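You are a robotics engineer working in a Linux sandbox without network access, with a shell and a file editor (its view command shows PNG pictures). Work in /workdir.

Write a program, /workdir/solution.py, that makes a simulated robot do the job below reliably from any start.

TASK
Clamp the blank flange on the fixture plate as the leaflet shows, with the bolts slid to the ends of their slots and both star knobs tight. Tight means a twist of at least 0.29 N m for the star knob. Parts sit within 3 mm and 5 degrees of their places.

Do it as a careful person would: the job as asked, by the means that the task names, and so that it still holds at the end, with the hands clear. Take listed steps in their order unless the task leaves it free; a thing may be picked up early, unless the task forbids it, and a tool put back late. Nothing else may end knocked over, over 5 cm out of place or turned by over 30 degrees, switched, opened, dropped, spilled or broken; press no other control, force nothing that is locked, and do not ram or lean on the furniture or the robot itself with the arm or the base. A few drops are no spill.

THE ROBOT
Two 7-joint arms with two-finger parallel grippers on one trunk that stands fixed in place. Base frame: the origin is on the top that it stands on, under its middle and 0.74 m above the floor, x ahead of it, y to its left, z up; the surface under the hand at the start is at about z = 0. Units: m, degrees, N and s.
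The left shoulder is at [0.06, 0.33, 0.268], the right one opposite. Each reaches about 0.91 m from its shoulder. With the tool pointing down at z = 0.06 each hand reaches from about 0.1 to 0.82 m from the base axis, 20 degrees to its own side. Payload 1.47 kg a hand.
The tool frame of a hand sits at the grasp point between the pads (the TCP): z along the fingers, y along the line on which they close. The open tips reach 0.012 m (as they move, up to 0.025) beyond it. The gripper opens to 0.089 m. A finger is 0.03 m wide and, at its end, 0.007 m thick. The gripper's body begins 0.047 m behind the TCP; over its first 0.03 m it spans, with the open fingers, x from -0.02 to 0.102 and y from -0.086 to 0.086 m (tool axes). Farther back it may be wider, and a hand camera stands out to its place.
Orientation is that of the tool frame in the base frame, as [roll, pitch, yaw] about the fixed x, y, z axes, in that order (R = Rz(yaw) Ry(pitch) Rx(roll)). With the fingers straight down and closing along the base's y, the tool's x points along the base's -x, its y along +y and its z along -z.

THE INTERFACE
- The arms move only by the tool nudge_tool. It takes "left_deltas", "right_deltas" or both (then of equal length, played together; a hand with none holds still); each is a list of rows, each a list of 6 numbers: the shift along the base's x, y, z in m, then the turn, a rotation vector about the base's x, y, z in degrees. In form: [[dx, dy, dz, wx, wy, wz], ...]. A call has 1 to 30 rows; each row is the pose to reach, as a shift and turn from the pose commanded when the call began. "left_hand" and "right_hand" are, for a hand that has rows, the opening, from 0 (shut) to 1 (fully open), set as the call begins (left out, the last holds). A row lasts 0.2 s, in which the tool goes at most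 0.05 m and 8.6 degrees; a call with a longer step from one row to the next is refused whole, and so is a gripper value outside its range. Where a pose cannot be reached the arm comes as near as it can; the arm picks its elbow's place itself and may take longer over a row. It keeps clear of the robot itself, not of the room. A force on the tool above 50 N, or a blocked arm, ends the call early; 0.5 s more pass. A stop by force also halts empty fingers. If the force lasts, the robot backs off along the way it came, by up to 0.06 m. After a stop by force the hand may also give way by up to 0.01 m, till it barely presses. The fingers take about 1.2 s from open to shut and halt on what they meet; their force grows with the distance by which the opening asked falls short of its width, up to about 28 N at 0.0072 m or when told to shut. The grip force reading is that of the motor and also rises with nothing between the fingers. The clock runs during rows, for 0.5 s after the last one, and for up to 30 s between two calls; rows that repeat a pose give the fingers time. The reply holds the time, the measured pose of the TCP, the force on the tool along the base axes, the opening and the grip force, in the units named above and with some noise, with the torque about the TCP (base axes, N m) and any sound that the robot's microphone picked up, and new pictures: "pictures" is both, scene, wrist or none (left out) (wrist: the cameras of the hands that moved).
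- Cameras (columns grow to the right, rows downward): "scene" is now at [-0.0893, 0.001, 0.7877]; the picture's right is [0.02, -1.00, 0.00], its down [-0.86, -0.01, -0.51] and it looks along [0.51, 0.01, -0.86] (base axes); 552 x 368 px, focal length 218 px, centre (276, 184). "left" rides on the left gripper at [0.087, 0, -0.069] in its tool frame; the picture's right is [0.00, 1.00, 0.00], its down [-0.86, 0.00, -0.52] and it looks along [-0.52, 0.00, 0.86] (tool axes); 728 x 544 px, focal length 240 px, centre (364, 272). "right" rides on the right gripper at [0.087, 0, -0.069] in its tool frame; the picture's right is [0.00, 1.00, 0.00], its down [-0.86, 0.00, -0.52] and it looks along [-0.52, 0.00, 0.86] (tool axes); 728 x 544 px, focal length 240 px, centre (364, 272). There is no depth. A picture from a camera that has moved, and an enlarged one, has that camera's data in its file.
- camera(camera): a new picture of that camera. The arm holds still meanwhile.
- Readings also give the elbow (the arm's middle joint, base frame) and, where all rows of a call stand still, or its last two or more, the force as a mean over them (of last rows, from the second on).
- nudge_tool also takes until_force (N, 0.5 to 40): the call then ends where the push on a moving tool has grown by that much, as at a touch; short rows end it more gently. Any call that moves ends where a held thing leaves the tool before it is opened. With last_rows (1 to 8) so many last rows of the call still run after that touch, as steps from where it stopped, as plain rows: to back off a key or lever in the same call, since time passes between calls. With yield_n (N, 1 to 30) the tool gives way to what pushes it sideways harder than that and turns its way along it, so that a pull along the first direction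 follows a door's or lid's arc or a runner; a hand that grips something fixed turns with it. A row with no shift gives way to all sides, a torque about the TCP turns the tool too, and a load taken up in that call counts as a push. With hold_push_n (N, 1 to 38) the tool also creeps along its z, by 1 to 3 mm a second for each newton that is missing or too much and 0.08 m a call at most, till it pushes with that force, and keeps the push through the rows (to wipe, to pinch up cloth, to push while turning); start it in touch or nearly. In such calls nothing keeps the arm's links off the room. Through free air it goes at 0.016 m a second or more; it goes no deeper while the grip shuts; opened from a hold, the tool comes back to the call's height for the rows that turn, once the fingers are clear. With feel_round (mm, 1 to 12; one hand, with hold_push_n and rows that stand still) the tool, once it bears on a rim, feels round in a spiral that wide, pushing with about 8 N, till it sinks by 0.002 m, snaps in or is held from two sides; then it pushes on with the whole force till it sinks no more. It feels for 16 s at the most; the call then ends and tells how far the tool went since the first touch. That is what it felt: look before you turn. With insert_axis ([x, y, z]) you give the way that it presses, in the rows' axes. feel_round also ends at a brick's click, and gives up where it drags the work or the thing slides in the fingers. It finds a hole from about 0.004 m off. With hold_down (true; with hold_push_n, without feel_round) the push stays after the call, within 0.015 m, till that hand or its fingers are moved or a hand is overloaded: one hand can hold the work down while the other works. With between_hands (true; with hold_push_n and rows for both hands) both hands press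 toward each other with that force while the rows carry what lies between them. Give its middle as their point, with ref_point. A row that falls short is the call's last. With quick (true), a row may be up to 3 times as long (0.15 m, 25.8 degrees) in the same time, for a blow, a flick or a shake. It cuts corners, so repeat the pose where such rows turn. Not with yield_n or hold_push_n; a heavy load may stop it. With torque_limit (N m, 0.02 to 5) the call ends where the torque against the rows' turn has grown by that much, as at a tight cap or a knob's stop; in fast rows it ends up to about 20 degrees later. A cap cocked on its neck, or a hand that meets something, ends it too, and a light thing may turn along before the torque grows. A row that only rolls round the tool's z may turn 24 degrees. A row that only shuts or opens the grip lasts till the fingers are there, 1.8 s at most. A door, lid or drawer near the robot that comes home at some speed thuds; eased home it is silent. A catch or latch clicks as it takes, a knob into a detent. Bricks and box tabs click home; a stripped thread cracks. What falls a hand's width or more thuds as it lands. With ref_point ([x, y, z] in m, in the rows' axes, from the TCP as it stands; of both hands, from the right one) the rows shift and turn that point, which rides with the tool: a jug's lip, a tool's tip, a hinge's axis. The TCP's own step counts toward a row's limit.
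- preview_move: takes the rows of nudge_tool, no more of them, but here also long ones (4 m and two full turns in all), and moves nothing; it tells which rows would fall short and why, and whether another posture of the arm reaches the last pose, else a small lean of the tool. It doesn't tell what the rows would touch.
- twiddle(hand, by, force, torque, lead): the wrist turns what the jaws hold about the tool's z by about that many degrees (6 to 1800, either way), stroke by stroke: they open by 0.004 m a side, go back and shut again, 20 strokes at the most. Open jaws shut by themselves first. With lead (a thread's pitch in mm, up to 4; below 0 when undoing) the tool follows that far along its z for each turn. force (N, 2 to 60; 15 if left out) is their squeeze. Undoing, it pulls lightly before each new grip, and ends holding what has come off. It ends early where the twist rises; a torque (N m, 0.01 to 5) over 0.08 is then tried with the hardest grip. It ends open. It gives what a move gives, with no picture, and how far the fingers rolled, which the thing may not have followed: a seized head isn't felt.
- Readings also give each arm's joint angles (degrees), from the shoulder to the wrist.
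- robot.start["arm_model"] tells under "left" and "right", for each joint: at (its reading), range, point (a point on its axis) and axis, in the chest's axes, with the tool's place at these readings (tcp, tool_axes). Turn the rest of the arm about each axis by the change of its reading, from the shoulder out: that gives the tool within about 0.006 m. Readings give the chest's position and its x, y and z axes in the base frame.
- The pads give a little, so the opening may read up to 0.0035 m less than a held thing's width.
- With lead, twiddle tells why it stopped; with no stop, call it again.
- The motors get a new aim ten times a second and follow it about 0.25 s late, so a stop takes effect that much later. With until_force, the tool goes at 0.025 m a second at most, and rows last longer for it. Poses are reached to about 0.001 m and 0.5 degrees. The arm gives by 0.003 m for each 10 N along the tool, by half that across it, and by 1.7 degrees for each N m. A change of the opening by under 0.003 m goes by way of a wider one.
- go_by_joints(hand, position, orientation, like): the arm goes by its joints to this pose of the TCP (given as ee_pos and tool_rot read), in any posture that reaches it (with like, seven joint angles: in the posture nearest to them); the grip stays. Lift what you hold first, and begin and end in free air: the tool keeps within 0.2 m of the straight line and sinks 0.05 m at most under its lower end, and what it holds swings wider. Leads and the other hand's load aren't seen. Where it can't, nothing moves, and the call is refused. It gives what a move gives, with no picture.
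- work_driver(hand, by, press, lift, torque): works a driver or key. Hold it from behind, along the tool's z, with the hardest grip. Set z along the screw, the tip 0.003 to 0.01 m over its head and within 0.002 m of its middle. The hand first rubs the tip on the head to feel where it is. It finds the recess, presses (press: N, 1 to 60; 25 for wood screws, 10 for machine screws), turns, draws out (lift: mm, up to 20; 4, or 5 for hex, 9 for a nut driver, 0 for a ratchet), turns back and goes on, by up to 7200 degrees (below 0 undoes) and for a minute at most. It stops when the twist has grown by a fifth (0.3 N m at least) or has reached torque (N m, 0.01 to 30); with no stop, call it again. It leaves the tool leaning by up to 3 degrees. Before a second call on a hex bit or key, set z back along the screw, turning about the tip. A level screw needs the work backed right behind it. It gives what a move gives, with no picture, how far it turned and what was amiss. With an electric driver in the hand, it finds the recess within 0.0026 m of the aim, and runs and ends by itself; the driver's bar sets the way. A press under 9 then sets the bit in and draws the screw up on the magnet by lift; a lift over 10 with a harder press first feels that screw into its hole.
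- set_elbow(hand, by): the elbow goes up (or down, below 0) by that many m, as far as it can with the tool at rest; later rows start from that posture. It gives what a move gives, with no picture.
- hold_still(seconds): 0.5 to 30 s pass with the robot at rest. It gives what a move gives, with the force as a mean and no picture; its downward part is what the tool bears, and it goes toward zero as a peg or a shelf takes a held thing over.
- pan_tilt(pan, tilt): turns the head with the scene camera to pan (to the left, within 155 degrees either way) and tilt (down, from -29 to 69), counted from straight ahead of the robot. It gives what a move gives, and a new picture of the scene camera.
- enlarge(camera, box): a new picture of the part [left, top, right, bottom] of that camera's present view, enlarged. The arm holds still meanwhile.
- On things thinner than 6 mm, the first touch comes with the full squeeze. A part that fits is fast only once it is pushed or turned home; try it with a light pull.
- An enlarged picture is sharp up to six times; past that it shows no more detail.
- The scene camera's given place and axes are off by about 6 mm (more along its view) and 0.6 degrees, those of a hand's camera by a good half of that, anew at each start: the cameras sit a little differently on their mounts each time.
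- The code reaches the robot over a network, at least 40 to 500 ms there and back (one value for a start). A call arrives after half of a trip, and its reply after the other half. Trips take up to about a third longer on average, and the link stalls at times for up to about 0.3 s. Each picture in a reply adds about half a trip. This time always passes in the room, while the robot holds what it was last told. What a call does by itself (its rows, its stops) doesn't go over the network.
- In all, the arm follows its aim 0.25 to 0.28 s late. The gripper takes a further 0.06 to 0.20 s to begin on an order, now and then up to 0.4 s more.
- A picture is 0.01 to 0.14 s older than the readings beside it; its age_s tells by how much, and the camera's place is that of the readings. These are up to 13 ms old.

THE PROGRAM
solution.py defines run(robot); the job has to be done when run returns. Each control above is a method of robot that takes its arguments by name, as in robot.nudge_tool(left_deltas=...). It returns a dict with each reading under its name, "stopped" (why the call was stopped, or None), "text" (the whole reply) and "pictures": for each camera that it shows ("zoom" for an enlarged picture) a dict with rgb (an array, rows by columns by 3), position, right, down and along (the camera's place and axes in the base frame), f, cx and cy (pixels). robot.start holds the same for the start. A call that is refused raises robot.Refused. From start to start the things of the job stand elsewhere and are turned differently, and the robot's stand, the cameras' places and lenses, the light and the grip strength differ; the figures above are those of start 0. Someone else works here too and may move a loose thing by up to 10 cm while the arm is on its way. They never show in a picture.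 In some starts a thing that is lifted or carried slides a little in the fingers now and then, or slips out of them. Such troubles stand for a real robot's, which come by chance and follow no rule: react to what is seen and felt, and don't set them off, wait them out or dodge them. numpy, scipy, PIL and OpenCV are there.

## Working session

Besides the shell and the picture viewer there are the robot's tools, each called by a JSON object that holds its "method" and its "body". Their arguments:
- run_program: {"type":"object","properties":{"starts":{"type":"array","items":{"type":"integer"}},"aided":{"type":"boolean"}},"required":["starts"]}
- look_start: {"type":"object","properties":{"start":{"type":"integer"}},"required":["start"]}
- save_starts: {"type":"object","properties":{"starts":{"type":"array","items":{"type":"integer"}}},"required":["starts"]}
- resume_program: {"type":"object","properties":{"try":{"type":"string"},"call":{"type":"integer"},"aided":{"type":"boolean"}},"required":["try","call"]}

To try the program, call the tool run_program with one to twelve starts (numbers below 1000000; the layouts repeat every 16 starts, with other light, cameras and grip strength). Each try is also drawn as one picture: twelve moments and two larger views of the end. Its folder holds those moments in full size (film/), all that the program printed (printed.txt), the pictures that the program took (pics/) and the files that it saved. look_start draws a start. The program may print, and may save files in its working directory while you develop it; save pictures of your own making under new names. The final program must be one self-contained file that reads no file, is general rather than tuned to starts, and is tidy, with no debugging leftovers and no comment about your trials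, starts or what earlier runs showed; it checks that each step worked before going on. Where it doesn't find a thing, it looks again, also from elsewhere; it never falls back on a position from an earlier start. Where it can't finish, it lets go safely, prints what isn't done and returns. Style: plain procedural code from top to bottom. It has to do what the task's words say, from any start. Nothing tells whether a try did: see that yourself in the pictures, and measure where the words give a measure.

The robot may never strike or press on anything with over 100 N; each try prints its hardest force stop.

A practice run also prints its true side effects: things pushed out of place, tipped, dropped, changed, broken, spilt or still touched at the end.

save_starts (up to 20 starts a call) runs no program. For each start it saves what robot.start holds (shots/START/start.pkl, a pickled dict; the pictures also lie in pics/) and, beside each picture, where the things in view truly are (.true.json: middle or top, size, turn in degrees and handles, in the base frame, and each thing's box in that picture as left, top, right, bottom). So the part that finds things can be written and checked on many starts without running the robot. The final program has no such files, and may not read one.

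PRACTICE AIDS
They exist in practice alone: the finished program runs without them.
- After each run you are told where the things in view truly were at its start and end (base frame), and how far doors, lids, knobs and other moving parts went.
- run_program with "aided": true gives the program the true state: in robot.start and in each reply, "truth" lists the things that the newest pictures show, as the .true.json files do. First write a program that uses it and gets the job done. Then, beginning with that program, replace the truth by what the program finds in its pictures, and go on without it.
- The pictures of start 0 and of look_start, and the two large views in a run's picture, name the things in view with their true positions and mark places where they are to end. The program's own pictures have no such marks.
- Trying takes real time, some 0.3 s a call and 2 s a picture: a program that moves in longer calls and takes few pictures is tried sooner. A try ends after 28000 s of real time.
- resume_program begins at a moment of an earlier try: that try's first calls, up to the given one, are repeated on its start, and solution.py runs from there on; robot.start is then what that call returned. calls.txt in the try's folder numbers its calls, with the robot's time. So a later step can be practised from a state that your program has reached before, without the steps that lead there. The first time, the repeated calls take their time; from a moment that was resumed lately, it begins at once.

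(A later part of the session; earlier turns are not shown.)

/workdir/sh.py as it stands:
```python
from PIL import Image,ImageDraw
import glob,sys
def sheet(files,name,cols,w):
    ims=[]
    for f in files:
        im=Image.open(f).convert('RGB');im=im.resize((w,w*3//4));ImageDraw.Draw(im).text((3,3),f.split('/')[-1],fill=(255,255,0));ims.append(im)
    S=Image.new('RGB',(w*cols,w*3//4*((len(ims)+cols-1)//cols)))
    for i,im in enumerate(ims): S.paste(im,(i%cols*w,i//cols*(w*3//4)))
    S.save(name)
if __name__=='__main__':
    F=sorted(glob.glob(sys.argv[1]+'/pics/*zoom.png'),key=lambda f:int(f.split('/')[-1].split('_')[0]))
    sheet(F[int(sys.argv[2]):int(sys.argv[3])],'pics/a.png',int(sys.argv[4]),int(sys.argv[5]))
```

View /workdir/pics/end_042.png

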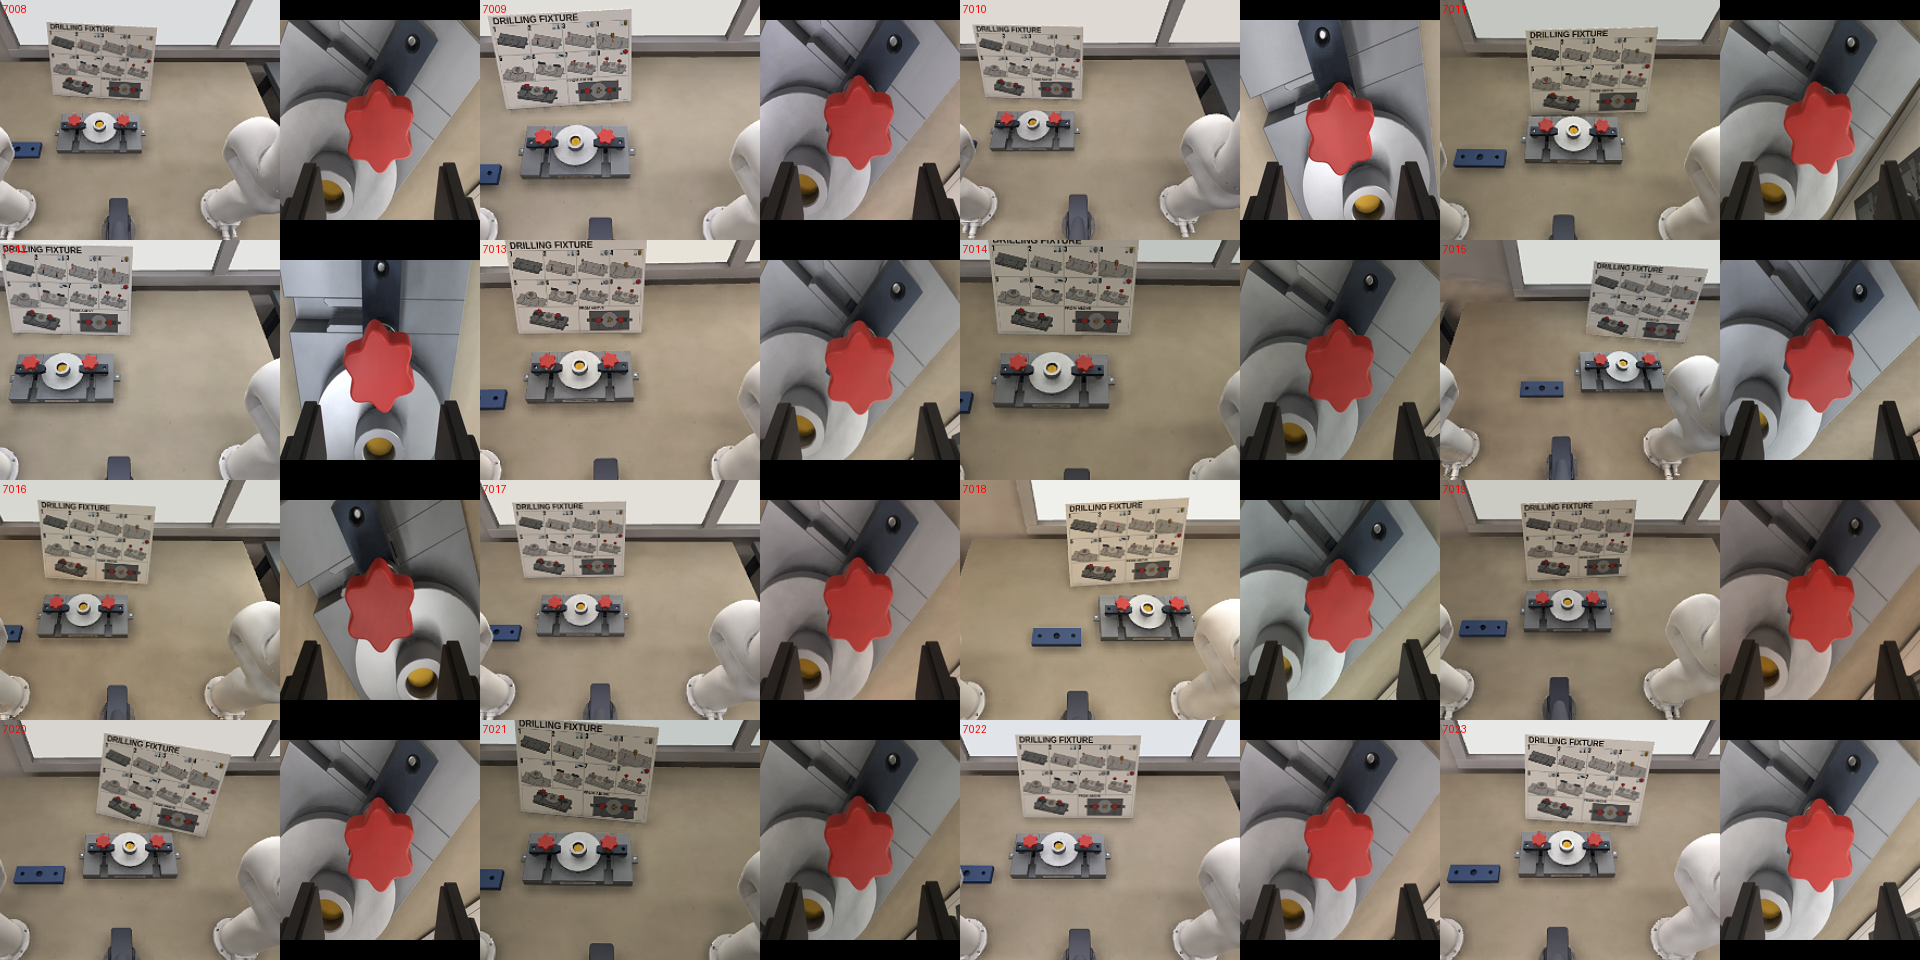

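```bash
cd /workdir && cat > t73.py <<'E'
import glob,sys
from sh import sheet
for s in (7008,7010,7011,7014,7017,7018,7019,7020,7023):
    d=glob.glob(f'runs/04[23]_start{s}')[0]
    F=sorted(glob.glob(d+'/pics/*zoom.png'),key=lambda f:int(f.split('/')[-1].split('_')[0]))
    print(s,len(F))
    sheet(F,f'pics/z{s}.png',10,170)
E
python3 t73.py
```

```text
7008 64
7010 77
7011 63
7014 58
7017 71
7018 65
7019 61
7020 56
7023 72
```

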